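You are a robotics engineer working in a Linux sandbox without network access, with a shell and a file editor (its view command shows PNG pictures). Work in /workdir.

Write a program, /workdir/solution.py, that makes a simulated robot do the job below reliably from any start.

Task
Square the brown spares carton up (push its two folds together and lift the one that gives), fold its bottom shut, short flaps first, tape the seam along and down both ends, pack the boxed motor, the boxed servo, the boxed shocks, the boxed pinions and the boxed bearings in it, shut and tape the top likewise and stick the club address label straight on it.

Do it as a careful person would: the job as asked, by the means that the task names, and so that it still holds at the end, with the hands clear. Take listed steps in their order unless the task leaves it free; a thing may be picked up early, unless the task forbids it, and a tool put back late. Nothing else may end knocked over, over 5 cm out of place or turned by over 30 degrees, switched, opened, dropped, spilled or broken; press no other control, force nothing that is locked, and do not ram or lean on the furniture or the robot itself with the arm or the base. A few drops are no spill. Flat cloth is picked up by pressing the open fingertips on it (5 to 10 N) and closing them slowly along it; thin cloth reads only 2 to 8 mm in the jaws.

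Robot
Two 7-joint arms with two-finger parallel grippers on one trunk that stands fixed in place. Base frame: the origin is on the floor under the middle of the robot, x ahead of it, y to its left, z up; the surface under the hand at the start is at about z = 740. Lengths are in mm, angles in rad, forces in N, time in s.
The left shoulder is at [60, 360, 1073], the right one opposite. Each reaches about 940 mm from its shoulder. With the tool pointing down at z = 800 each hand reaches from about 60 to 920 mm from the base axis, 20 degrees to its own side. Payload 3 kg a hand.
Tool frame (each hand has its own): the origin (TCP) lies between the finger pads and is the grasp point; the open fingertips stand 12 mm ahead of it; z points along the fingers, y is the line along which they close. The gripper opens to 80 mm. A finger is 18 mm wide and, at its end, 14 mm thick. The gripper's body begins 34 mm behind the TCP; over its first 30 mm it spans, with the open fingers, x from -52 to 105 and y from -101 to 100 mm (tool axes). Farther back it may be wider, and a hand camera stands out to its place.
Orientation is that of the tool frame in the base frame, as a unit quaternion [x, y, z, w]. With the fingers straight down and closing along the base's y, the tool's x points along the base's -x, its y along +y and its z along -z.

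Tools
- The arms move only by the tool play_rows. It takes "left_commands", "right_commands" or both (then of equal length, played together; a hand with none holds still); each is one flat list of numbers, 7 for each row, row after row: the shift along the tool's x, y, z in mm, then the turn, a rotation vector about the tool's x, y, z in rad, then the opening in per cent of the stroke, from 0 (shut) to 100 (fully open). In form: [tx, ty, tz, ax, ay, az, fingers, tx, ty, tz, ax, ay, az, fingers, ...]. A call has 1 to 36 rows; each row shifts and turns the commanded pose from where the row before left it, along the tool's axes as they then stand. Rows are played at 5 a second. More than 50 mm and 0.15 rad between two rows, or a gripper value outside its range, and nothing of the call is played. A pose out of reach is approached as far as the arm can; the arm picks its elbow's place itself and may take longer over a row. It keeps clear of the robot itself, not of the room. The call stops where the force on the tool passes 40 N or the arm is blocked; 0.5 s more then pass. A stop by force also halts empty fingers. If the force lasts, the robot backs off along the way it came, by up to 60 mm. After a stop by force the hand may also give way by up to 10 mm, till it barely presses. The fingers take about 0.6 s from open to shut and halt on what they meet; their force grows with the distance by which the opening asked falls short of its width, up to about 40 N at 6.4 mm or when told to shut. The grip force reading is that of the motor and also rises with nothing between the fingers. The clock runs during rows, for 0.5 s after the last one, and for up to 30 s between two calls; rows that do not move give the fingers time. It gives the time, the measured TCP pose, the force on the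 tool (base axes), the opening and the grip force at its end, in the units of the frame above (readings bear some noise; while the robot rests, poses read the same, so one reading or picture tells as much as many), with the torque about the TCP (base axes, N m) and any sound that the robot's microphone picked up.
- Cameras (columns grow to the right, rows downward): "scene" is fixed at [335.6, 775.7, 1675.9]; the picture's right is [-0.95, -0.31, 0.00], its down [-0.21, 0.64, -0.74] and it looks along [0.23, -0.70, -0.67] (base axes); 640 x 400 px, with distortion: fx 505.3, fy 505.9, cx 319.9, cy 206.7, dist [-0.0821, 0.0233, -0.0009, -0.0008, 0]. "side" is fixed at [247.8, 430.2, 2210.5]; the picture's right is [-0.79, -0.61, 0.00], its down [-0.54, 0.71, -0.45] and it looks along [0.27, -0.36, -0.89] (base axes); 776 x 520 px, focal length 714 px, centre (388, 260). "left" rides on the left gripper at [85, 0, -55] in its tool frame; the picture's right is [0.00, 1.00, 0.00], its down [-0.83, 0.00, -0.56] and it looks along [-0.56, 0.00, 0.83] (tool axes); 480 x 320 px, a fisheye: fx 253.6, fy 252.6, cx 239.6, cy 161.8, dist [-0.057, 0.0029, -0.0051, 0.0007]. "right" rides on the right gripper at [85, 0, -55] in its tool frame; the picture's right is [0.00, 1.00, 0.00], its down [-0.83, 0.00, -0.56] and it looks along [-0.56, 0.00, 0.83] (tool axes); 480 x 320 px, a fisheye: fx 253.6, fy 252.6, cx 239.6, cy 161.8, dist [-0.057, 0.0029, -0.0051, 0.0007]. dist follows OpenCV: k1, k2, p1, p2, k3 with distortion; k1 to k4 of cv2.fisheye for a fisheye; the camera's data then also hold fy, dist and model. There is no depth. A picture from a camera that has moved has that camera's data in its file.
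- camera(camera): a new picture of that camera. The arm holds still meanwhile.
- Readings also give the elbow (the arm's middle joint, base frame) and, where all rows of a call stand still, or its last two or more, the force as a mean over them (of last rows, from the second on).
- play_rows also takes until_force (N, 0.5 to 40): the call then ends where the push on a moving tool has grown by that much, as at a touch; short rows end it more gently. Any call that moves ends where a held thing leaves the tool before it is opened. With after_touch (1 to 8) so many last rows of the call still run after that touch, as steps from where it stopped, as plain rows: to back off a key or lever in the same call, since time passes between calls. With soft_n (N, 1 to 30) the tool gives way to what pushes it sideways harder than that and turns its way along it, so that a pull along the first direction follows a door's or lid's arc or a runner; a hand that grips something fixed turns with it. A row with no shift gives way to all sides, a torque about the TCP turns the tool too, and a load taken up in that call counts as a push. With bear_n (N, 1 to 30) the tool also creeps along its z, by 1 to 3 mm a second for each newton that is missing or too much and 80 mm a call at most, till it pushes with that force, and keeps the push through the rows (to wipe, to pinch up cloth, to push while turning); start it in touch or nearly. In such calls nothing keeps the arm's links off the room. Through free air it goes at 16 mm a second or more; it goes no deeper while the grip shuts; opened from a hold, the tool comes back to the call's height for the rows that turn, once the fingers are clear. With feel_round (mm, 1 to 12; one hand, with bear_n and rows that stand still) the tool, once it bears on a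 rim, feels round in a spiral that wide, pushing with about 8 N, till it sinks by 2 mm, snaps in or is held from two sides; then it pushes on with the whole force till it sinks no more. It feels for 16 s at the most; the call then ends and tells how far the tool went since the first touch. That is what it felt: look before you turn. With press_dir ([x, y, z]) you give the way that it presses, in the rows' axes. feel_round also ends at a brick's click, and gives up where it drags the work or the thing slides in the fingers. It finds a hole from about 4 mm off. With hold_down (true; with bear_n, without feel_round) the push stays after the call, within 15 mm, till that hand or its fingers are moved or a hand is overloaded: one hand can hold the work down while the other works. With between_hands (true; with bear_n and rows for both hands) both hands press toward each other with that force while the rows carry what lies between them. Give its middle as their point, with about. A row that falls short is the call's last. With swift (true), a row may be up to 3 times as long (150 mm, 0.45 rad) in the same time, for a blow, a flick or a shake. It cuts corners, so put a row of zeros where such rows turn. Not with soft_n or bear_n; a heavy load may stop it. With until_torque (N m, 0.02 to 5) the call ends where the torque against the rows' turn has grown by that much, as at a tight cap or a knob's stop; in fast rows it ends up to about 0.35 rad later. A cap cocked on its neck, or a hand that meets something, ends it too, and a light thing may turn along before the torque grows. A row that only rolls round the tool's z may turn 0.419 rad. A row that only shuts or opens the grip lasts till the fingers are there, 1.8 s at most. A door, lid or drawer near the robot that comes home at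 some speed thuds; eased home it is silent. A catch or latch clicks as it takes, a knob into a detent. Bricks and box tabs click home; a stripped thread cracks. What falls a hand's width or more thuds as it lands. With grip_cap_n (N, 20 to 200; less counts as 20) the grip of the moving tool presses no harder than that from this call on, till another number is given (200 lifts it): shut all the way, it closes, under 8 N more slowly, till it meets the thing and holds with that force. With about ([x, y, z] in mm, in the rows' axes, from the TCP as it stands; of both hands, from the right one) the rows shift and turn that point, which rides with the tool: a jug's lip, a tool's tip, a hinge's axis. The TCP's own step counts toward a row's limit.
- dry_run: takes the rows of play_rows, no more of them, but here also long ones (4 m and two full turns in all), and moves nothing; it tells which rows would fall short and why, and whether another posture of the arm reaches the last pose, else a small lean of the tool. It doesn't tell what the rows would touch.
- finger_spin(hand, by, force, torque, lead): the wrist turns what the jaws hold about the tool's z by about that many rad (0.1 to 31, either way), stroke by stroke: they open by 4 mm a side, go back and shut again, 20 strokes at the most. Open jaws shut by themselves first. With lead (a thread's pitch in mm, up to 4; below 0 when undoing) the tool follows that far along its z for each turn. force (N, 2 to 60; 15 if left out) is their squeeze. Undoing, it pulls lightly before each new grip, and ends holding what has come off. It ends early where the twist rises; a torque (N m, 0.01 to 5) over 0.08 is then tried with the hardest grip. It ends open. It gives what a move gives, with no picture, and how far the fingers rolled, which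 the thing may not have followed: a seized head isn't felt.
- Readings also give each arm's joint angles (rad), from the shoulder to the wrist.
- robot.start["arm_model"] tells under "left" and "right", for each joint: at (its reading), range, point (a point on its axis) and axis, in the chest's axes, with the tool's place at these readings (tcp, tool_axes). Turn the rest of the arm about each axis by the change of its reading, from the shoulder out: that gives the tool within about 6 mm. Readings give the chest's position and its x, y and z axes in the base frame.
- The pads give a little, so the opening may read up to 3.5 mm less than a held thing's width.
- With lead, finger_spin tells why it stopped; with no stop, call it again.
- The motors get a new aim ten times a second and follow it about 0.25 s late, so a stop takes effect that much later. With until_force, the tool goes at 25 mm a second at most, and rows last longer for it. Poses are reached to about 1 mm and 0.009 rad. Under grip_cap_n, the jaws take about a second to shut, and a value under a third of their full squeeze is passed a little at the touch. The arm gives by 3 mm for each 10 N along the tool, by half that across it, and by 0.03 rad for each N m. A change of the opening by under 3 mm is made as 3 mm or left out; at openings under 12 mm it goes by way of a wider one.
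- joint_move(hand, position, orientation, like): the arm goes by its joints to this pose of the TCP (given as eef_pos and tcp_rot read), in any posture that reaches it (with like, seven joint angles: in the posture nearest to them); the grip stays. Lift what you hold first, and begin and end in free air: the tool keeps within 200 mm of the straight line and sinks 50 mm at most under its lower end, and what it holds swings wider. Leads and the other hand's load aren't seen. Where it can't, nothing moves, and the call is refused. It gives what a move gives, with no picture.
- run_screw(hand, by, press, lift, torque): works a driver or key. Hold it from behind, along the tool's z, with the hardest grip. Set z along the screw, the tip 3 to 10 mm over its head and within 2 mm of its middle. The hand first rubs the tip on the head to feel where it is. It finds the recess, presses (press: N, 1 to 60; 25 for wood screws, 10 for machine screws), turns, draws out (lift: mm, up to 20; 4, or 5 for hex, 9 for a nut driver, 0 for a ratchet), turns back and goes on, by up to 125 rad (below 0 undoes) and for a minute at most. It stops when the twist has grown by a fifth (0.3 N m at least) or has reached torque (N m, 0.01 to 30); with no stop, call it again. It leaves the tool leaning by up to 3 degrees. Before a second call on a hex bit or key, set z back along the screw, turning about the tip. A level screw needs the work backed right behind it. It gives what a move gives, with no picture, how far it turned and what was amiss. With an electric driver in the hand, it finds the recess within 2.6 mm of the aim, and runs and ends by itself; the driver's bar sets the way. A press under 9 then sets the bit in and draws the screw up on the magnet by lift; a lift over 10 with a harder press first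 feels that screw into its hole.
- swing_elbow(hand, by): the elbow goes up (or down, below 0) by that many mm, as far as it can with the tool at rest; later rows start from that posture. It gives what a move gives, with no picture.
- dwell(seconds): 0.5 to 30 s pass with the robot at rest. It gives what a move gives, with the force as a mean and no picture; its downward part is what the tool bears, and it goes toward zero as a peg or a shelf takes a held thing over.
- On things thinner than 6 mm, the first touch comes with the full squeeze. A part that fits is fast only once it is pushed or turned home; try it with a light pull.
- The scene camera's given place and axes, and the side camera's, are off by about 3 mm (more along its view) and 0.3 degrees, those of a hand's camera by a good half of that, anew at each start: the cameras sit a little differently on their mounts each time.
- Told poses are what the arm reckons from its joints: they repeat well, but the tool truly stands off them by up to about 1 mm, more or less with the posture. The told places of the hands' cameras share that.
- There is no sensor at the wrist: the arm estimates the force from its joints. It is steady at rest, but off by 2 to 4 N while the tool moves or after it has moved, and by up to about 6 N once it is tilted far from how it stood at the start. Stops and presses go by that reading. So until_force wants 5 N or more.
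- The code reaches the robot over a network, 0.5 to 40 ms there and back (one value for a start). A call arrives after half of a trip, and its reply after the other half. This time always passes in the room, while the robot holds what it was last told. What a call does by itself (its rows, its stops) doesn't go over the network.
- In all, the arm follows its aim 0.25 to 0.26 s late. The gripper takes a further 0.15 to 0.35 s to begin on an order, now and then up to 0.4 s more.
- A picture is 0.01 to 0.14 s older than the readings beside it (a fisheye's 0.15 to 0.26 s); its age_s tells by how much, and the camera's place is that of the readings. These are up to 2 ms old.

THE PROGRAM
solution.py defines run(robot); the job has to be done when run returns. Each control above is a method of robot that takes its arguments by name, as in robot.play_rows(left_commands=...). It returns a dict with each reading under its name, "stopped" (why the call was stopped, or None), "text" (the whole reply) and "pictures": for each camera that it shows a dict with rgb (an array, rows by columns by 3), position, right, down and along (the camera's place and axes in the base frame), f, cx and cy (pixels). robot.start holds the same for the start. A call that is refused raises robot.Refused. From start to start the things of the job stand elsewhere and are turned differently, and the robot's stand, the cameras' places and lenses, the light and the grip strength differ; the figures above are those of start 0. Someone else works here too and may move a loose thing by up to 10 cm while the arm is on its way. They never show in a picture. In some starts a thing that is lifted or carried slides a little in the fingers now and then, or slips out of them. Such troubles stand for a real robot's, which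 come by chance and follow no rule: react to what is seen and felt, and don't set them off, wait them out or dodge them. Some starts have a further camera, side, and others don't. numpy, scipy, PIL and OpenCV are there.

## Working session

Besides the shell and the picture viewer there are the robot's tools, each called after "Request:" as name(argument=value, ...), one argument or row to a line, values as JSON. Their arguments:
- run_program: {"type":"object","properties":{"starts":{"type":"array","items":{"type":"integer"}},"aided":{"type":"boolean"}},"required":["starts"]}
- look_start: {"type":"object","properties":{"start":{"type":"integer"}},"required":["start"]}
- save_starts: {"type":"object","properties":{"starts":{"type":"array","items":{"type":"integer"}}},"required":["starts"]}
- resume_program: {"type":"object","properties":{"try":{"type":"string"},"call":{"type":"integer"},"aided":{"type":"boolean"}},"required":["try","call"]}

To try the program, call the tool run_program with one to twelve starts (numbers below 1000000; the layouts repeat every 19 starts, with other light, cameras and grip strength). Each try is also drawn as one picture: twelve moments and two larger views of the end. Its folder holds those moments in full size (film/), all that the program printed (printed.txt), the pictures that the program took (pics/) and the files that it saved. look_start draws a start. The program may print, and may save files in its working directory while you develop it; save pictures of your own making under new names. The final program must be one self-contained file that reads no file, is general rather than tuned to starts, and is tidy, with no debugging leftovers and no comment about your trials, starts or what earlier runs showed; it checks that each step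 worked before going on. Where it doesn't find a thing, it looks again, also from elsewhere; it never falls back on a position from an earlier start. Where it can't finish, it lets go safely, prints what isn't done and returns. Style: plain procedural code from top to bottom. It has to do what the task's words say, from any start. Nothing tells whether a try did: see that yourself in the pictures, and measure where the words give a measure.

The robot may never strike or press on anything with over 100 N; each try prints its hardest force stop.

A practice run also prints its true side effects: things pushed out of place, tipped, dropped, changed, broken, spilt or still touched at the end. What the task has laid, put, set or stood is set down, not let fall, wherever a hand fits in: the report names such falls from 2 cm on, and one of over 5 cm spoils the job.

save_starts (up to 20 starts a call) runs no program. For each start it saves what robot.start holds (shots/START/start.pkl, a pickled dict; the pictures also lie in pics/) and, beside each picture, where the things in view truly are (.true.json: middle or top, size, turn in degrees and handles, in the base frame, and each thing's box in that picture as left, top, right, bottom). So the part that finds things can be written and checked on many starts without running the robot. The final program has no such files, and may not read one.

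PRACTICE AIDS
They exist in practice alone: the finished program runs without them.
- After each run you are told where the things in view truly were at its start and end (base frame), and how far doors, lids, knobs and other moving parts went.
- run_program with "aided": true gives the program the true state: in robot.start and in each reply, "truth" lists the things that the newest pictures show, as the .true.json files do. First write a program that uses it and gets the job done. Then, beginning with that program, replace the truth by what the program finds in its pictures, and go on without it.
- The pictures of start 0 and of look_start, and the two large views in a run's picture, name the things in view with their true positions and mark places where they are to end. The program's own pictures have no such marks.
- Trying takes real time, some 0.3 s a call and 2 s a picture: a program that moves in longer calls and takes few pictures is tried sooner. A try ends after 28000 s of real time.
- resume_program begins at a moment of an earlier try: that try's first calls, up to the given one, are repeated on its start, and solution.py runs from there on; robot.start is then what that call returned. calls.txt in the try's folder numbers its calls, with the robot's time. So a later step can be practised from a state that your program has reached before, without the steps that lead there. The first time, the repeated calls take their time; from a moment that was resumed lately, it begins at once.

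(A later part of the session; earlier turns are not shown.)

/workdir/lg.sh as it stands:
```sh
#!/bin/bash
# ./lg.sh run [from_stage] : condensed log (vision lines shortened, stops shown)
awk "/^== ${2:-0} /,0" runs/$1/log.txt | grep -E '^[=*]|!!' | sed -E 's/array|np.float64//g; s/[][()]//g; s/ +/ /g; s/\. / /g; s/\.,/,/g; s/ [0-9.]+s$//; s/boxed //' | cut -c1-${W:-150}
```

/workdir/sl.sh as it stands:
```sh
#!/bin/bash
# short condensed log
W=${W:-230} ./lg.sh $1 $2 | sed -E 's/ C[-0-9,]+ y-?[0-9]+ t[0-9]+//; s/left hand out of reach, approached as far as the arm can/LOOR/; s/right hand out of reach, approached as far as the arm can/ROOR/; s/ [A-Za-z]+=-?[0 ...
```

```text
truly, parts that move: brown spares carton back wall turns from 90 (shut) to 0 (open) degrees: 178 at the start, 46.2 to 178 on the way, 90.2 at the end; brown spares carton back bottom flap turns from 90 (shut) to 0 (open) degrees: 0 at the start, -92.5 to 90.3 on the way, 90 at the end; brown spares carton back top flap turns from 90 (shut) to 0 (open) degrees: 0 at the start, -122.8 to 1.9 on the way, -72.6 at the end; brown spares carton front bottom flap turns from 90 (shut) to 0 (open) degrees: 0 at the start, -93.5 to 90.4 on the way, 90.2 at the end; brown spares carton left wall turns from 90 (shut) to 0 (open) degrees: 2 at the start, 2 to 133.8 on the way, 89.8 at the end; brown spares carton left bottom flap turns from 90 (shut) to 0 (open) degrees: 0 at the start, 0 to 140.4 on the way, 89.9 at the end; brown spares carton front top flap turns from 90 (shut) to 0 (open) degrees: 0 at the start, -120.5 to 2.6 on the way, -71.2 at the end; brown spares carton left top flap turns from 90 (shut) to 0 (open) degrees: 0 at the start, -85.1 to 0 on the way, -49.3 at the end
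Stopped: the boxed motor is not packed. Not done: pack the boxes, fold the top, tape the top, stick the label on.

start 154: the program ran to its end; ended at 1065 s after 562 calls; force stops 0; side effects: boxed motor was let fall 3 cm into its place; boxed servo was let fall 3 cm into its place; picture: runs/089_start154/film.png
truly, at the start (base frame, mm): brown spares carton middle [655.0, -77.0, 742.0], turned -65.0 degrees; boxed motor middle [528.0, 184.0, 760.0], turned -124.0 degrees; brown spares carton inside top [614.0, -96.0, 813.0], turned -65.0 degrees; boxed servo middle [663.0, 194.0, 753.0], turned -178.0 degrees; boxed shocks middle [735.0, 174.0, 751.0], turned 165.0 degrees; boxed pinions middle [642.0, 82.0, 750.0], turned -119.0 degrees; boxed bearings middle [776.0, 84.0, 752.0], turned -52.0 degrees; club address label middle [853.0, 205.0, 815.0], turned -99.0 degrees; blue battery strap middle [648.0, 255.0, 747.0], turned 0.0 degrees; long stick pack middle [628.0, 319.0, 752.0], turned 0.0 degrees; rear left buggy wheel middle [583.0, 415.0, 802.0], turned to -0.0 degrees (shut 0.0, open 360.0); red finned motor clamp middle [782.0, 257.0, 757.0], turned -90.0 degrees; silver buggy motor middle [762.0, 321.0, 758.0], turned 0.0 degrees; rear right buggy wheel middle [757.0, 415.0, 802.0], turned to -0.0 degrees (shut 0.0, open 360.0); brown spares carton back bottom flap middle [635.0, -240.0, 751.0], turned to 0.0 degrees (shut 90.0, open 0.0); brown spares carton back wall middle [713.0, -204.0, 751.0], turned to 178.0 degrees (shut 90.0, open 0.0)
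truly, at the end (base frame, mm): brown spares carton middle [555.0, -141.0, 792.0], turned 177.0 degrees; boxed motor middle [556.0, -109.0, 765.0], turned -93.0 degrees; brown spares carton inside top [559.0, -69.0, 748.0], turned 177.0 degrees; boxed servo middle [558.0, -55.0, 756.0], turned -93.0 degrees; boxed shocks middle [557.0, -53.0, 780.0], turned 87.0 degrees; boxed pinions middle [555.0, -109.0, 795.0], turned 178.0 degrees; boxed bearings middle [558.0, -56.0, 803.0], turned 177.0 degrees; club address label middle [561.0, -42.0, 845.0], turned -93.0 degrees; brown spares carton back top flap middle [557.0, -33.0, 843.0], turned to 90.2 degrees (shut 90.0, open 0.0); rear left buggy wheel middle [583.0, 415.0, 802.0], turned to -0.0 degrees (shut 0.0, open 360.0); brown spares carton front top flap middle [557.0, -105.0, 843.0], turned to 90.3 degrees (shut 90.0, open 0.0); brown spares carton back wall middle [559.0, 3.0, 792.0], turned to 91.5 degrees (shut 90.0, open 0.0); brown spares carton right top flap middle [491.0, -65.0, 839.0], turned to 89.9 degrees (shut 90.0, open 0.0); long stick pack middle [628.0, 319.0, 752.0], turned 0.0 degrees; yellow capped oil middle [636.0, -532.0, 791.0], turned -90.0 degrees; blue battery strap middle [648.0, 255.0, 747.0], turned 0.0 degrees
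truly, parts that move: rear left buggy wheel turns from 0 (shut) to 360 (open) degrees: -0 at the start, -0 to -0 on the way, -0 at the end; rear right buggy wheel turns from 0 (shut) to 360 (open) degrees: -0 at the start, -0 to -0 on the way, -0 at the end; brown spares carton back bottom flap turns from 90 (shut) to 0 (open) degrees: 0 at the start, -92.9 to 90.3 on the way, 90 at the end; brown spares carton back wall turns from 90 (shut) to 0 (open) degrees: 178 at the start, 46.6 to 178 on the way, 91.5 at the end; brown spares carton left wall turns from 90 (shut) to 0 (open) degrees: 2 at the start, 2 to 133.4 on the way, 88.5 at the end; brown spares carton left bottom flap turns from 90 (shut) to 0 (open) degrees: 0 at the start, 0 to 143 on the way, 89.7 at the end; brown spares carton front bottom flap turns from 90 (shut) to 0 (open) degrees: 0 at the start, -93 to 90.4 on the way, 90 at the end; brown spares carton left top flap turns from 90 (shut) to 0 (open) degrees: 0 at the start, -85.2 to 145.9 on the way, 89.9 at the end

start 156: the program ran to its end; ended at 1124 s after 598 calls; force stops 0; side effects: boxed servo was let fall 2 cm into its place; boxed shocks was let fall 2 cm into its place; picture: runs/089_start156/film.png
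truly, at the start (base frame, mm): boxed motor middle [716.0, 96.0, 760.0], turned -164.0 degrees; brown spares carton inside top [510.0, -172.0, 813.0], turned -148.0 degrees; boxed servo middle [504.0, 136.0, 753.0], turned 171.0 degrees; boxed shocks middle [737.0, -131.0, 751.0], turned 163.0 degrees; boxed pinions middle [615.0, -50.0, 750.0], turned 137.0 degrees; boxed bearings middle [468.0, -43.0, 752.0], turned 70.0 degrees; club address label middle [824.0, 111.0, 815.0], turned -72.0 degrees; brown spares carton back top flap middle [462.0, -357.0, 751.0], turned to 0.0 degrees (shut 90.0, open 0.0); brown spares carton front top flap middle [581.0, -282.0, 742.0], turned to 0.0 degrees (shut 90.0, open 0.0); brown spares carton left top flap middle [604.0, -263.0, 748.0], turned to 0.0 degrees (shut 90.0, open 0.0); red tape gun middle [674.0, -448.0, 769.0], turned 10.0 degrees; brown spares carton back wall middle [416.0, -285.0, 751.0], turned to 178.0 degrees (shut 90.0, open 0.0); brown spares carton left wall middle [560.0, -193.0, 748.0], turned to 2.0 degrees (shut 90.0, open 0.0); yellow capped oil middle [586.0, -582.0, 791.0], turned -90.0 degrees; brown spares carton back bottom flap middle [370.0, -212.0, 751.0], turned to 0.0 degrees (shut 90.0, open 0.0); brown spares carton left bottom flap middle [515.0, -124.0, 748.0], turned to 0.0 degrees (shut 90.0, open 0.0)
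truly, at the end (base frame, mm): brown spares carton middle [557.0, -194.0, 792.0], turned 176.0 degrees; boxed motor middle [558.0, -158.0, 765.0], turned 86.0 degrees; brown spares carton inside top [562.0, -122.0, 748.0], turned 176.0 degrees; boxed servo middle [559.0, -105.0, 756.0], turned 85.0 degrees; boxed shocks middle [560.0, -99.0, 780.0], turned 86.0 degrees; boxed pinions middle [556.0, -157.0, 795.0], turned 177.0 degrees; boxed bearings middle [558.0, -105.0, 803.0], turned -3.0 degrees; club address label middle [562.0, -95.0, 845.0], turned -93.0 degrees; rear left buggy wheel middle [533.0, 365.0, 802.0], turned to -0.0 degrees (shut 0.0, open 360.0); brown spares carton back top flap middle [558.0, -85.0, 843.0], turned to 90.3 degrees (shut 90.0, open 0.0); long stick pack middle [578.0, 269.0, 752.0], turned 0.0 degrees; blue battery strap middle [598.0, 205.0, 747.0], turned 0.0 degrees; brown spares carton front top flap middle [559.0, -158.0, 843.0], turned to 90.3 degrees (shut 90.0, open 0.0); yellow capped oil middle [586.0, -582.0, 791.0], turned -90.0 degrees; brown spares carton back wall middle [560.0, -50.0, 792.0], turned to 92.7 degrees (shut 90.0, open 0.0); brown spares carton right top flap middle [493.0, -116.0, 839.0], turned to 90.8 degrees (shut 90.0, open 0.0)
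truly, parts that move: brown spares carton back top flap turns from 90 (shut) to 0 (open) degrees: 0 at the start, -121 to 90.4 on the way, 90.3 at the end; brown spares carton front top flap turns from 90 (shut) to 0 (open) degrees: 0 at the start, -120.4 to 90.4 on the way, 90.3 at the end; brown spares carton left top flap turns from 90 (shut) to 0 (open) degrees: 0 at the start, -84.1 to 147.3 on the way, 90 at the end; brown spares carton back wall turns from 90 (shut) to 0 (open) degrees: 178 at the start, 45.2 to 178 on the way, 92.7 at the end; brown spares carton left wall turns from 90 (shut) to 0 (open) degrees: 2 at the start, 2 to 134.8 on the way, 87.3 at the end; brown spares carton back bottom flap turns from 90 (shut) to 0 (open) degrees: 0 at the start, -93.3 to 90.3 on the way, 90 at the end; brown spares carton left bottom flap turns from 90 (shut) to 0 (open) degrees: 0 at the start, 0 to 145.5 on the way, 89.7 at the end; rear left buggy wheel turns from 0 (shut) to 360 (open) degrees: -0 at the start, -0 to -0 on the way, -0 at the end

start 158: the program ran to its end; ended at 1029 s after 554 calls; force stops 0; side effects: boxed servo was let fall 4 cm into its place; picture: runs/089_start158/film.png
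truly, at the start (base frame, mm): brown spares carton middle [641.0, -80.0, 742.0], turned -78.0 degrees; boxed motor middle [519.0, 142.0, 760.0], turned 39.0 degrees; brown spares carton inside top [597.0, -90.0, 813.0], turned -78.0 degrees; boxed servo middle [512.0, 43.0, 753.0], turned 109.0 degrees; boxed shocks middle [655.0, 166.0, 751.0], turned -78.0 degrees; boxed pinions middle [695.0, 87.0, 750.0], turned -89.0 degrees; boxed bearings middle [634.0, 76.0, 752.0], turned 177.0 degrees; club address label middle [857.0, 144.0, 815.0], turned -88.0 degrees; rear left buggy wheel middle [583.0, 415.0, 802.0], turned to -0.0 degrees (shut 0.0, open 360.0); long stick pack middle [628.0, 319.0, 752.0], turned 0.0 degrees; blue battery strap middle [648.0, 255.0, 747.0], turned 0.0 degrees; brown spares carton back bottom flap middle [586.0, -235.0, 751.0], turned to 0.0 degrees (shut 90.0, open 0.0); brown spares carton back wall middle [671.0, -217.0, 751.0], turned to 178.0 degrees (shut 90.0, open 0.0); brown spares carton right bottom flap middle [597.0, -264.0, 744.0], turned to -0.0 degrees (shut 90.0, open 0.0); silver buggy motor middle [762.0, 321.0, 758.0], turned 0.0 degrees; brown spares carton right wall middle [677.0, -246.0, 744.0], turned to 2.0 degrees (shut 90.0, open 0.0)
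truly, at the end (base frame, mm): brown spares carton middle [554.0, -137.0, 792.0], turned 178.0 degrees; boxed motor middle [553.0, -102.0, 765.0], turned 89.0 degrees; brown spares carton inside top [556.0, -65.0, 748.0], turned 178.0 degrees; boxed servo middle [553.0, -45.0, 756.0], turned -92.0 degrees; boxed shocks middle [553.0, -45.0, 780.0], turned -92.0 degrees; boxed pinions middle [553.0, -98.0, 795.0], turned -2.0 degrees; boxed bearings middle [554.0, -44.0, 803.0], turned 179.0 degrees; club address label middle [552.0, -35.0, 845.0], turned -92.0 degrees; brown spares carton back top flap middle [555.0, -29.0, 843.0], turned to 90.3 degrees (shut 90.0, open 0.0); rear left buggy wheel middle [583.0, 415.0, 802.0], turned to -0.0 degrees (shut 0.0, open 360.0); brown spares carton front top flap middle [555.0, -101.0, 843.0], turned to 90.3 degrees (shut 90.0, open 0.0); brown spares carton back wall middle [556.0, 7.0, 792.0], turned to 91.2 degrees (shut 90.0, open 0.0); brown spares carton right top flap middle [489.0, -63.0, 838.0], turned to 91.8 degrees (shut 90.0, open 0.0); long stick pack middle [628.0, 319.0, 752.0], turned 0.0 degrees; blue battery strap middle [648.0, 255.0, 747.0], turned 0.0 degrees; yellow capped oil middle [636.0, -532.0, 791.0], turned -90.0 degrees
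truly, parts that move: rear left buggy wheel turns from 0 (shut) to 360 (open) degrees: -0 at the start, -0 to -0 on the way, -0 at the end; brown spares carton back bottom flap turns from 90 (shut) to 0 (open) degrees: 0 at the start, -93.7 to 90.4 on the way, 90 at the end; brown spares carton back wall turns from 90 (shut) to 0 (open) degrees: 178 at the start, 46.1 to 178 on the way, 91.2 at the end; brown spares carton right bottom flap turns from 90 (shut) to 0 (open) degrees: -0 at the start, -0 to 146.8 on the way, 89.7 at the end; brown spares carton right wall turns from 90 (shut) to 0 (open) degrees: 2 at the start, 2 to 133.9 on the way, 88.8 at the end; brown spares carton front bottom flap turns from 90 (shut) to 0 (open) degrees: 0 at the start, -93.8 to 90.4 on the way, 90 at the end; brown spares carton left wall turns from 90 (shut) to 0 (open) degrees: 2 at the start, 2 to 133.9 on the way, 88.8 at the end; brown spares carton left bottom flap turns from 90 (shut) to 0 (open) degrees: 0 at the start, 0 to 145.6 on the way, 89.7 at the end

start 159: the program ran to its end; ended at 1130 s after 590 calls; force stops 0; side effects: boxed motor was let fall 2 cm into its place; boxed servo was let fall 4 cm into its place; picture: runs/089_start159/film.png
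truly, at the start (base frame, mm): brown spares carton middle [607.0, -143.0, 742.0], turned -76.0 degrees; boxed motor middle [498.0, 145.0, 760.0], turned -74.0 degrees; brown spares carton inside top [563.0, -153.0, 813.0], turned -76.0 degrees; boxed servo middle [676.0, 45.0, 753.0], turned 9.0 degrees; boxed shocks middle [709.0, 120.0, 751.0], turned -93.0 degrees; boxed pinions middle [523.0, 13.0, 750.0], turned -152.0 degrees; boxed bearings middle [799.0, -31.0, 752.0], turned 171.0 degrees; club address label middle [816.0, 144.0, 815.0], turned -94.0 degrees; red finned motor clamp middle [732.0, 207.0, 757.0], turned -90.0 degrees; rear right buggy wheel middle [707.0, 365.0, 802.0], turned to -0.0 degrees (shut 0.0, open 360.0); blue battery strap middle [598.0, 205.0, 747.0], turned 0.0 degrees; silver buggy motor middle [712.0, 271.0, 758.0], turned 0.0 degrees; long stick pack middle [578.0, 269.0, 752.0], turned 0.0 degrees; rear left buggy wheel middle [533.0, 365.0, 802.0], turned to -0.0 degrees (shut 0.0, open 360.0); brown spares carton back wall middle [640.0, -278.0, 751.0], turned to 178.0 degrees (shut 90.0, open 0.0); brown spares carton back bottom flap middle [557.0, -299.0, 751.0], turned to 0.0 degrees (shut 90.0, open 0.0)
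truly, at the end (base frame, mm): brown spares carton middle [551.0, -194.0, 792.0], turned 175.0 degrees; boxed motor middle [552.0, -157.0, 765.0], turned -93.0 degrees; brown spares carton inside top [557.0, -123.0, 748.0], turned 175.0 degrees; boxed servo middle [557.0, -105.0, 756.0], turned 86.0 degrees; boxed shocks middle [557.0, -103.0, 780.0], turned -95.0 degrees; boxed pinions middle [552.0, -160.0, 795.0], turned 176.0 degrees; boxed bearings middle [557.0, -109.0, 803.0], turned 176.0 degrees; club address label middle [556.0, -92.0, 845.0], turned -94.0 degrees; rear left buggy wheel middle [533.0, 365.0, 802.0], turned to -0.0 degrees (shut 0.0, open 360.0); brown spares carton front top flap middle [554.0, -159.0, 843.0], turned to 90.3 degrees (shut 90.0, open 0.0); brown spares carton back top flap middle [555.0, -86.0, 843.0], turned to 90.2 degrees (shut 90.0, open 0.0); long stick pack middle [578.0, 269.0, 752.0], turned 0.0 degrees; blue battery strap middle [598.0, 205.0, 747.0], turned 0.0 degrees; yellow capped oil middle [586.0, -582.0, 791.0], turned -90.0 degrees; brown spares carton back wall middle [558.0, -51.0, 792.0], turned to 92.0 degrees (shut 90.0, open 0.0); brown spares carton right top flap middle [489.0, -116.0, 839.0], turned to 89.9 degrees (shut 90.0, open 0.0)
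truly, parts that move: rear right buggy wheel turns from 0 (shut) to 360 (open) degrees: -0 at the start, -0 to -0 on the way, -0 at the end; rear left buggy wheel turns from 0 (shut) to 360 (open) degrees: -0 at the start, -0 to -0 on the way, -0 at the end; brown spares carton back wall turns from 90 (shut) to 0 (open) degrees: 178 at the start, 46.4 to 178 on the way, 92 at the end; brown spares carton back bottom flap turns from 90 (shut) to 0 (open) degrees: 0 at the start, -93.6 to 90.4 on the way, 90 at the end; brown spares carton left wall turns from 90 (shut) to 0 (open) degrees: 2 at the start, 2 to 133.6 on the way, 88 at the end; brown spares carton left top flap turns from 90 (shut) to 0 (open) degrees: 0 at the start, -84 to 149.8 on the way, 90.5 at the end; brown spares carton front top flap turns from 90 (shut) to 0 (open) degrees: 0 at the start, -122.5 to 90.4 on the way, 90.3 at the end; brown spares carton left bottom flap turns from 90 (shut) to 0 (open) degrees: 0 at the start, 0 to 145.9 on the way, 89.7 at the end

start 160: the program ran to its end; ended at 1837 s after 931 calls; force stops 4, the hardest at 40 N; side effects: boxed motor was let fall 2 cm into its place; boxed servo was let fall 2 cm into its place; boxed shocks was let fall 3 cm into its place; picture: runs/089_start160/film.png
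truly, at the start (base frame, mm): brown spares carton middle [549.0, -82.0, 742.0], turned -92.0 degrees; boxed motor middle [483.0, 188.0, 760.0], turned 128.0 degrees; brown spares carton inside top [504.0, -81.0, 813.0], turned -92.0 degrees; boxed servo middle [605.0, 142.0, 753.0], turned -39.0 degrees; boxed shocks middle [710.0, 103.0, 751.0], turned 34.0 degrees; boxed pinions middle [419.0, 65.0, 750.0], turned -47.0 degrees; boxed bearings middle [762.0, -72.0, 752.0], turned -163.0 degrees; club address label middle [848.0, 153.0, 815.0], turned -89.0 degrees; red finned motor clamp middle [732.0, 257.0, 757.0], turned -90.0 degrees; blue battery strap middle [598.0, 255.0, 747.0], turned 0.0 degrees; silver buggy motor middle [712.0, 321.0, 758.0], turned 0.0 degrees; long stick pack middle [578.0, 319.0, 752.0], turned 0.0 degrees; rear right buggy wheel middle [707.0, 415.0, 802.0], turned to -0.0 degrees (shut 0.0, open 360.0); brown spares carton back top flap middle [630.0, -225.0, 751.0], turned to 0.0 degrees (shut 90.0, open 0.0); brown spares carton back wall middle [544.0, -222.0, 751.0], turned to 178.0 degrees (shut 90.0, open 0.0); brown spares carton right top flap middle [625.0, -255.0, 744.0], turned to -0.0 degrees (shut 90.0, open 0.0)
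truly, at the end (base frame, mm): brown spares carton middle [556.0, -157.0, 792.0], turned 175.0 degrees; boxed motor middle [558.0, -126.0, 765.0], turned 86.0 degrees; brown spares carton inside top [561.0, -85.0, 748.0], turned 175.0 degrees; boxed servo middle [561.0, -72.0, 756.0], turned 86.0 degrees; boxed shocks middle [559.0, -72.0, 780.0], turned -94.0 degrees; boxed pinions middle [558.0, -124.0, 795.0], turned -4.0 degrees; boxed bearings middle [558.0, -66.0, 803.0], turned 176.0 degrees; club address label middle [566.0, -60.0, 845.0], turned -94.0 degrees; rear left buggy wheel middle [533.0, 415.0, 802.0], turned to -0.0 degrees (shut 0.0, open 360.0); brown spares carton front top flap middle [558.0, -121.0, 843.0], turned to 90.2 degrees (shut 90.0, open 0.0); long stick pack middle [578.0, 319.0, 752.0], turned 0.0 degrees; blue battery strap middle [598.0, 255.0, 747.0], turned 0.0 degrees; brown spares carton back top flap middle [560.0, -49.0, 843.0], turned to 90.3 degrees (shut 90.0, open 0.0); yellow capped oil middle [589.0, -548.0, 791.0], turned -96.0 degrees; brown spares carton back wall middle [563.0, -13.0, 792.0], turned to 91.8 degrees (shut 90.0, open 0.0); brown spares carton right top flap middle [493.0, -79.0, 839.0], turned to 90.0 degrees (shut 90.0, open 0.0)
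truly, parts that move: rear right buggy wheel turns from 0 (shut) to 360 (open) degrees: -0 at the start, -0 to -0 on the way, -0 at the end; brown spares carton back top flap turns from 90 (shut) to 0 (open) degrees: 0 at the start, -119.7 to 90.4 on the way, 90.3 at the end; brown spares carton back wall turns from 90 (shut) to 0 (open) degrees: 178 at the start, 45.2 to 178 on the way, 91.8 at the end; brown spares carton right top flap turns from 90 (shut) to 0 (open) degrees: -0 at the start, -83.4 to 144.7 on the way, 90 at the end; brown spares carton right wall turns from 90 (shut) to 0 (open) degrees: 2 at the start, 2 to 134.8 on the way, 88.2 at the end; rear left buggy wheel turns from 0 (shut) to 360 (open) degrees: -0 at the start, -0 to -0 on the way, -0 at the end; brown spares carton left top flap turns from 90 (shut) to 0 (open) degrees: 0 at the start, -84.9 to 149.3 on the way, 90.2 at the end; brown spares carton front top flap turns from 90 (shut) to 0 (open) degrees: 0 at the start, -121.7 to 90.4 on the way, 90.2 at the end

start 161: the program ran to its end; ended at 1108 s after 592 calls; force stops 0; side effects: boxed shocks was let fall 2 cm into its place; picture: runs/089_start161/film.png
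truly, at the start (base frame, mm): brown spares carton middle [613.0, -239.0, 742.0], turned -145.0 degrees; boxed motor middle [610.0, 8.0, 760.0], turned -67.0 degrees; brown spares carton inside top [588.0, -202.0, 813.0], turned -145.0 degrees; boxed servo middle [677.0, 86.0, 753.0], turned -75.0 degrees; boxed shocks middle [428.0, 19.0, 751.0], turned -86.0 degrees; boxed pinions middle [787.0, -48.0, 750.0], turned 72.0 degrees; boxed bearings middle [703.0, -5.0, 752.0], turned 173.0 degrees; club address label middle [849.0, 87.0, 815.0], turned -89.0 degrees; brown spares carton back bottom flap middle [449.0, -247.0, 751.0], turned to 0.0 degrees (shut 90.0, open 0.0); brown spares carton back wall middle [498.0, -318.0, 751.0], turned to 178.0 degrees (shut 90.0, open 0.0); brown spares carton right bottom flap middle [426.0, -268.0, 744.0], turned to -0.0 degrees (shut 90.0, open 0.0); brown spares carton right wall middle [473.0, -336.0, 744.0], turned to 2.0 degrees (shut 90.0, open 0.0); rear left buggy wheel middle [583.0, 315.0, 802.0], turned to -0.0 degrees (shut 0.0, open 360.0); long stick pack middle [628.0, 219.0, 752.0], turned 0.0 degrees; blue battery strap middle [648.0, 155.0, 747.0], turned 0.0 degrees; brown spares carton back top flap middle [547.0, -390.0, 751.0], turned to 0.0 degrees (shut 90.0, open 0.0)
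truly, at the end (base frame, mm): brown spares carton middle [559.0, -243.0, 792.0], turned 177.0 degrees; boxed motor middle [559.0, -209.0, 765.0], turned 87.0 degrees; brown spares carton inside top [563.0, -172.0, 748.0], turned 177.0 degrees; boxed servo middle [563.0, -156.0, 756.0], turned -92.0 degrees; boxed shocks middle [566.0, -157.0, 780.0], turned -94.0 degrees; boxed pinions middle [560.0, -209.0, 795.0], turned -3.0 degrees; boxed bearings middle [565.0, -157.0, 803.0], turned 177.0 degrees; club address label middle [566.0, -145.0, 845.0], turned -93.0 degrees; rear left buggy wheel middle [583.0, 315.0, 802.0], turned to -0.0 degrees (shut 0.0, open 360.0); brown spares carton front top flap middle [561.0, -208.0, 843.0], turned to 90.3 degrees (shut 90.0, open 0.0); brown spares carton back top flap middle [562.0, -135.0, 843.0], turned to 90.3 degrees (shut 90.0, open 0.0); red tape gun middle [649.0, -474.0, 769.0], turned -3.0 degrees; brown spares carton back wall middle [564.0, -100.0, 792.0], turned to 91.0 degrees (shut 90.0, open 0.0); long stick pack middle [628.0, 219.0, 752.0], turned 0.0 degrees; brown spares carton right top flap middle [495.0, -168.0, 839.0], turned to 89.9 degrees (shut 90.0, open 0.0); blue battery strap middle [648.0, 155.0, 747.0], turned 0.0 degrees
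truly, parts that move: brown spares carton back bottom flap turns from 90 (shut) to 0 (open) degrees: 0 at the start, -93.5 to 90.3 on the way, 90 at the end; brown spares carton back wall turns from 90 (shut) to 0 (open) degrees: 178 at the start, 45.3 to 178 on the way, 91 at the end; brown spares carton right bottom flap turns from 90 (shut) to 0 (open) degrees: -0 at the start, -0 to 148.7 on the way, 89.7 at the end; brown spares carton right wall turns from 90 (shut) to 0 (open) degrees: 2 at the start, 2 to 134.7 on the way, 89 at the end; rear left buggy wheel turns from 0 (shut) to 360 (open) degrees: -0 at the start, -0 to -0 on the way, -0 at the end; brown spares carton back top flap turns from 90 (shut) to 0 (open) degrees: 0 at the start, -118.3 to 90.4 on the way, 90.3 at the end; rear right buggy wheel turns from 0 (shut) to 360 (open) degrees: -0 at the start, -0 to -0 on the way, -0 at the end; brown spares carton left bottom flap turns from 90 (shut) to 0 (open) degrees: 0 at the start, 0 to 144.7 on the way, 89.7 at the end

start 162: the program ran to its end; ended at 1132 s after 613 calls; force stops 0; side effects: boxed servo was let fall 3 cm into its place; picture: runs/089_start162/film.png
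truly, at the start (base frame, mm): brown spares carton middle [553.0, -124.0, 742.0], turned -63.0 degrees; boxed motor middle [727.0, 60.0, 760.0], turned 171.0 degrees; brown spares carton inside top [514.0, -144.0, 813.0], turned -63.0 degrees; boxed servo middle [440.0, 106.0, 753.0], turned -46.0 degrees; boxed shocks middle [598.0, 118.0, 751.0], turned 62.0 degrees; boxed pinions middle [520.0, 60.0, 750.0], turned 74.0 degrees; boxed bearings middle [832.0, -16.0, 752.0], turned 159.0 degrees; club address label middle [824.0, 118.0, 815.0], turned -69.0 degrees; brown spares carton back wall middle [618.0, -248.0, 751.0], turned to 178.0 degrees (shut 90.0, open 0.0); brown spares carton back bottom flap middle [541.0, -288.0, 751.0], turned to 0.0 degrees (shut 90.0, open 0.0); brown spares carton right bottom flap middle [558.0, -313.0, 744.0], turned to -0.0 degrees (shut 90.0, open 0.0); red tape gun middle [614.0, -438.0, 769.0], turned 10.0 degrees; brown spares carton back top flap middle [694.0, -208.0, 751.0], turned to 0.0 degrees (shut 90.0, open 0.0); rear left buggy wheel middle [533.0, 365.0, 802.0], turned to -0.0 degrees (shut 0.0, open 360.0); brown spares carton front bottom flap middle [477.0, -164.0, 742.0], turned to 0.0 degrees (shut 90.0, open 0.0); long stick pack middle [578.0, 269.0, 752.0], turned 0.0 degrees
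truly, at the end (base frame, mm): brown spares carton middle [548.0, -192.0, 792.0], turned 178.0 degrees; boxed motor middle [549.0, -158.0, 765.0], turned 86.0 degrees; brown spares carton inside top [551.0, -121.0, 748.0], turned 178.0 degrees; boxed servo middle [550.0, -107.0, 756.0], turned -92.0 degrees; boxed shocks middle [550.0, -106.0, 780.0], turned -92.0 degrees; boxed pinions middle [552.0, -160.0, 795.0], turned 178.0 degrees; boxed bearings middle [548.0, -109.0, 803.0], turned -2.0 degrees; club address label middle [550.0, -96.0, 845.0], turned -92.0 degrees; rear left buggy wheel middle [533.0, 365.0, 802.0], turned to -0.0 degrees (shut 0.0, open 360.0); red tape gun middle [608.0, -401.0, 769.0], turned 10.0 degrees; brown spares carton front top flap middle [549.0, -157.0, 843.0], turned to 90.3 degrees (shut 90.0, open 0.0); long stick pack middle [578.0, 269.0, 752.0], turned 0.0 degrees; brown spares carton back top flap middle [550.0, -84.0, 843.0], turned to 90.3 degrees (shut 90.0, open 0.0); blue battery strap middle [598.0, 205.0, 747.0], turned 0.0 degrees; yellow capped oil middle [586.0, -582.0, 791.0], turned -90.0 degrees; brown spares carton back wall middle [552.0, -49.0, 792.0], turned to 90.9 degrees (shut 90.0, open 0.0)
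truly, parts that move: brown spares carton back wall turns from 90 (shut) to 0 (open) degrees: 178 at the start, 45 to 178 on the way, 90.9 at the end; brown spares carton back bottom flap turns from 90 (shut) to 0 (open) degrees: 0 at the start, -93.6 to 90.4 on the way, 90 at the end; brown spares carton right bottom flap turns from 90 (shut) to 0 (open) degrees: -0 at the start, -0 to 143.4 on the way, 89.7 at the end; brown spares carton back top flap turns from 90 (shut) to 0 (open) degrees: 0 at the start, -120 to 90.3 on the way, 90.3 at the end; rear left buggy wheel turns from 0 (shut) to 360 (open) degrees: -0 at the start, -0 to -0 on the way, -0 at the end; brown spares carton front bottom flap turns from 90 (shut) to 0 (open) degrees: 0 at the start, -95.1 to 90.4 on the way, 90 at the end; brown spares carton left top flap turns from 90 (shut) to 0 (open) degrees: 0 at the start, -84.9 to 148.6 on the way, 90 at the end; brown spares carton front top flap turns from 90 (shut) to 0 (open) degrees: 0 at the start, -123.3 to 90.4 on the way, 90.3 at the end

start 164: the program ran to its end; ended at 1239 s after 644 calls; force stops 0; side effects: boxed motor was let fall 2 cm into its place; boxed servo was let fall 3 cm into its place; picture: runs/089_start164/film.png
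truly, at the start (base frame, mm): brown spares carton middle [681.0, -140.0, 742.0], turned -108.0 degrees; boxed motor middle [520.0, 135.0, 760.0], turned 173.0 degrees; brown spares carton inside top [638.0, -126.0, 814.0], turned -108.0 degrees; boxed servo middle [515.0, 45.0, 753.0], turned -65.0 degrees; boxed shocks middle [425.0, 120.0, 751.0], turned 14.0 degrees; boxed pinions middle [621.0, 33.0, 750.0], turned -18.0 degrees; boxed bearings middle [711.0, 79.0, 752.0], turned 127.0 degrees; club address label middle [825.0, 138.0, 815.0], turned -87.0 degrees; blue battery strap middle [598.0, 205.0, 747.0], turned 0.0 degrees; red finned motor clamp middle [732.0, 207.0, 757.0], turned -90.0 degrees; long stick pack middle [578.0, 269.0, 752.0], turned 0.0 degrees; silver buggy motor middle [712.0, 271.0, 758.0], turned 0.0 degrees; rear right buggy wheel middle [707.0, 365.0, 802.0], turned to -0.0 degrees (shut 0.0, open 360.0); rear left buggy wheel middle [533.0, 365.0, 802.0], turned to -0.0 degrees (shut 0.0, open 360.0); brown spares carton back bottom flap middle [556.0, -247.0, 751.0], turned to 0.0 degrees (shut 90.0, open 0.0); brown spares carton right bottom flap middle [551.0, -276.0, 744.0], turned to -0.0 degrees (shut 90.0, open 0.0)
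truly, at the end (base frame, mm): brown spares carton middle [555.0, -210.0, 792.0], turned 177.0 degrees; boxed motor middle [555.0, -181.0, 765.0], turned 86.0 degrees; brown spares carton inside top [558.0, -139.0, 748.0], turned 177.0 degrees; boxed servo middle [561.0, -121.0, 756.0], turned -92.0 degrees; boxed shocks middle [559.0, -124.0, 780.0], turned -93.0 degrees; boxed pinions middle [555.0, -181.0, 795.0], turned -3.0 degrees; boxed bearings middle [559.0, -124.0, 803.0], turned 177.0 degrees; club address label middle [560.0, -111.0, 845.0], turned -93.0 degrees; brown spares carton front top flap middle [556.0, -175.0, 843.0], turned to 90.3 degrees (shut 90.0, open 0.0); red tape gun middle [620.0, -426.0, 769.0], turned 0.0 degrees; yellow capped oil middle [586.0, -582.0, 791.0], turned -90.0 degrees; blue battery strap middle [598.0, 205.0, 747.0], turned 0.0 degrees; long stick pack middle [578.0, 269.0, 752.0], turned 0.0 degrees; brown spares carton back top flap middle [559.0, -102.0, 843.0], turned to 90.3 degrees (shut 90.0, open 0.0); brown spares carton right top flap middle [492.0, -135.0, 839.0], turned to 90.0 degrees (shut 90.0, open 0.0); brown spares carton back wall middle [561.0, -67.0, 792.0], turned to 90.7 degrees (shut 90.0, open 0.0)
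truly, parts that move: rear right buggy wheel turns from 0 (shut) to 360 (open) degrees: -0 at the start, -0 to -0 on the way, -0 at the end; rear left buggy wheel turns from 0 (shut) to 360 (open) degrees: -0 at the start, -0 to -0 on the way, -0 at the end; brown spares carton back bottom flap turns from 90 (shut) to 0 (open) degrees: 0 at the start, -91.2 to 90.3 on the way, 90 at the end; brown spares carton right bottom flap turns from 90 (shut) to 0 (open) degrees: -0 at the start, -0 to 144.5 on the way, 89.7 at the end; brown spares carton left bottom flap turns from 90 (shut) to 0 (open) degrees: 0 at the start, 0 to 141.8 on the way, 89.7 at the end; brown spares carton left wall turns from 90 (shut) to 0 (open) degrees: 2 at the start, 2 to 133.7 on the way, 89.3 at the end; brown spares carton front bottom flap turns from 90 (shut) to 0 (open) degrees: 0 at the start, -93.6 to 90.4 on the way, 90 at the end; brown spares carton left top flap turns from 90 (shut) to 0 (open) degrees: 0 at the start, -83.7 to 146 on the way, 90 at the end

start 166: the program ran to its end; ended at 1168 s after 617 calls; force stops 0; side effects: boxed servo was let fall 3 cm into its place; picture: runs/089_start166/film.png
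truly, at the start (base frame, mm): brown spares carton middle [595.0, -179.0, 742.0], turned -102.0 degrees; boxed motor middle [651.0, 67.0, 760.0], turned 166.0 degrees; brown spares carton inside top [552.0, -170.0, 813.0], turned -102.0 degrees; boxed servo middle [446.0, -32.0, 753.0], turned -113.0 degrees; boxed shocks middle [681.0, -21.0, 751.0], turned 115.0 degrees; boxed pinions middle [583.0, -11.0, 750.0], turned -76.0 degrees; boxed bearings middle [759.0, -115.0, 752.0], turned 88.0 degrees; club address label middle [806.0, 46.0, 815.0], turned -87.0 degrees; red finned motor clamp middle [732.0, 157.0, 757.0], turned -90.0 degrees; blue battery strap middle [598.0, 155.0, 747.0], turned 0.0 degrees; brown spares carton back wall middle [567.0, -316.0, 751.0], turned to 178.0 degrees (shut 90.0, open 0.0); brown spares carton back top flap middle [651.0, -334.0, 751.0], turned to 0.0 degrees (shut 90.0, open 0.0); long stick pack middle [578.0, 219.0, 752.0], turned 0.0 degrees; silver buggy motor middle [712.0, 221.0, 758.0], turned 0.0 degrees; brown spares carton right wall middle [561.0, -346.0, 744.0], turned to 2.0 degrees (shut 90.0, open 0.0); brown spares carton right top flap middle [641.0, -362.0, 744.0], turned to -0.0 degrees (shut 90.0, open 0.0)
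truly, at the end (base frame, mm): brown spares carton middle [558.0, -235.0, 792.0], turned -179.0 degrees; boxed motor middle [557.0, -196.0, 765.0], turned 91.0 degrees; brown spares carton inside top [558.0, -163.0, 748.0], turned -179.0 degrees; boxed servo middle [558.0, -146.0, 756.0], turned -90.0 degrees; boxed shocks middle [558.0, -148.0, 780.0], turned 91.0 degrees; boxed pinions middle [557.0, -200.0, 795.0], turned 0.0 degrees; boxed bearings middle [559.0, -147.0, 803.0], turned 180.0 degrees; club address label middle [556.0, -135.0, 845.0], turned -89.0 degrees; rear left buggy wheel middle [533.0, 315.0, 802.0], turned to -0.0 degrees (shut 0.0, open 360.0); brown spares carton back top flap middle [557.0, -127.0, 843.0], turned to 90.2 degrees (shut 90.0, open 0.0); red tape gun middle [625.0, -483.0, 769.0], turned -1.0 degrees; long stick pack middle [578.0, 219.0, 752.0], turned 0.0 degrees; blue battery strap middle [598.0, 155.0, 747.0], turned 0.0 degrees; yellow capped oil middle [586.0, -632.0, 791.0], turned -90.0 degrees; brown spares carton front top flap middle [558.0, -199.0, 843.0], turned to 90.2 degrees (shut 90.0, open 0.0); brown spares carton back wall middle [556.0, -91.0, 792.0], turned to 90.4 degrees (shut 90.0, open 0.0)
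truly, parts that move: brown spares carton back wall turns from 90 (shut) to 0 (open) degrees: 178 at the start, 45.4 to 178 on the way, 90.4 at the end; brown spares carton back top flap turns from 90 (shut) to 0 (open) degrees: 0 at the start, -124.1 to 90.3 on the way, 90.2 at the end; brown spares carton right wall turns from 90 (shut) to 0 (open) degrees: 2 at the start, 2 to 134.6 on the way, 89.6 at the end; brown spares carton right top flap turns from 90 (shut) to 0 (open) degrees: -0 at the start, -85.5 to 146.2 on the way, 89.9 at the end; rear left buggy wheel turns from 0 (shut) to 360 (open) degrees: -0 at the start, -0 to -0 on the way, -0 at the end; rear right buggy wheel turns from 0 (shut) to 360 (open) degrees: -0 at the start, -0 to -0 on the way, -0 at the end; brown spares carton left wall turns from 90 (shut) to 0 (open) degrees: 2 at the start, 2 to 134.6 on the way, 89.6 at the end; brown spares carton left top flap turns from 90 (shut) to 0 (open) degrees: 0 at the start, -84.3 to 148.1 on the way, 89.9 at the end
```

```bash
cd /workdir; C=170 ./sl.sh 089_start152 | grep -v '^\* carton\|tape share' | cut -c1-170
```

```text
== 0 find the things call 0 08:39:00
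* motor 765 149 49 0.81 err 1, 2, -3
* servo 581 67 59 0.82 err -2, -5, 0
* shocks 802 -29 56 0.87 err 3, 1, 0
* pinions 691 37 100 0.72 err 1, -1, 13
* bearings 500 125 172 0.8 err 1, -0, -4
* red tape gun 726 -398 11 0.73 1 err None
* club address label 869 181 5 0.84 err -1, 2, 1
== 1 make room call 10 08:41:10
* pinions 688 39 87 0.85 err -2, 1, 0
* hover pick left 688 39 758 tilt 0 cam 177 clash 0
* bearings 496 125 175 0.87 err -3, 0, -1
* hover pick left 496 125 758 tilt 14 cam 175 clash 0
 34 pick:8 L0,1,2 w29.5 R0,0,0 w80.0 !! stopped in row 2 left hand: the held thing left the tool; the commanded pose is now the measured one
* MISSED park stopped in row 2 left hand: the held thing left the tool; the commanded pose is now the measured o
* bearings 496 123 176 0.83 err -2, -1, 1
* hover pick left 496 123 758 tilt 14 cam 176 clash 0
* servo 583 74 58 0.89 err 0, 2, -1
* hover pick left 583 74 758 tilt 0 cam 148 clash 1
* shocks 801 -30 55 0.92 err 2, -0, -1
* hover slide right 804 -24 781 tilt 36 cam 168 clash 5
 76 drag:3 L1,0,1 w79.6 R0,1,0 w0.0 !! stopped in row 22 right hand: touch
* shocks 735 -81 55 0.93 err -3, 0, 0
* hover pick left 735 -81 758 tilt 14 cam 145 clash 0
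* motor 762 144 52 0.93 err -2, -3, 0
* hover pick left 762 144 770 tilt 28 cam 52 clash 2
== 2 square the carton up call 109 08:45:00
== 3 stand it bottom up call 145 08:46:46
== 4 open the bottom flaps call 170 08:48:22
== 5 fold the bottom call 181 08:48:58
== 6 tape the bottom call 209 08:50:10
* red tape gun 725 -398 10 0.88 1 err 1, -0, 0
* red tape gun 729 -398 10 0.88 1 err 0, -0, 0
== 7 turn the carton over call 291 08:52:57
== 8 open the top flaps call 305 08:53:30
== 9 pack the boxes call 333 08:54:30
* motor 473 412 45 0.91 err 1, 1, 0
* hover pick left 473 412 778 tilt 0 cam 45 clash 0
* MISSED pack_box the fingers hold nothing
* motor 512 491 42 0.9 err -1, -2, -2
* MISSED pack_box the box has moved
* motor 512 491 44 0.87 err -1, -2, 0
* hover pick left 512 491 778 tilt 0 cam -136 clash 3
 368 pick:5 L-1,1,1 w80.0 R0,-1,0 w80.0 !! stopped in row 9 left hand: touch
* MISSED pack_box something is under the fingers
* motor 514 495 44 0.91 err 1, 2, 0
* hover pick left 514 495 778 tilt 0 cam -136 clash 1
 384 pick:5 L-2,2,3 w80.0 R1,0,-1 w80.0 !! stopped in row 10 left hand: touch
* MISSED pack_box something is under the fingers
* motor 514 494 45 0.91 err 1, 1, 1
* hover pick left 514 494 778 tilt 0 cam 45 clash 4
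 399 pick:5 L-2,1,4 w80.0 R0,0,0 w80.0 !! stopped in row 9 left hand: touch
* MISSED pack_box something is under the fingers
* motor 514 495 44 0.89 err 1, 2, 0
* hover pick left 514 495 778 tilt 28 cam 44 clash 3
 414 pick:5 L0,1,2 w80.0 R-1,0,1 w80.0 !! stopped in row 12 left hand: touch
* MISSED pack_box something is under the fingers
* motor 514 494 45 0.91 err 1, 1, 1
* motor 511 493 44 0.92 err -2, 0, 0
* hover pick left 511 493 770 tilt 14 cam 134 clash 2
* motor 482 486 46 0.91 err 1, 1, 1
* hover pick left 482 486 778 tilt 14 cam 46 clash 0
 458 pick:9 L1,0,1 w11.8 R0,-1,0 w80.0 !! stopped in row 5 left hand: the held thing left the tool; the commanded pose is now the measured one
* MISSED pack_box stopped in row 5 left hand: the held thing left the tool; the commanded pose is now the measured o
* FAILED Failed'the motor is not packed'
```

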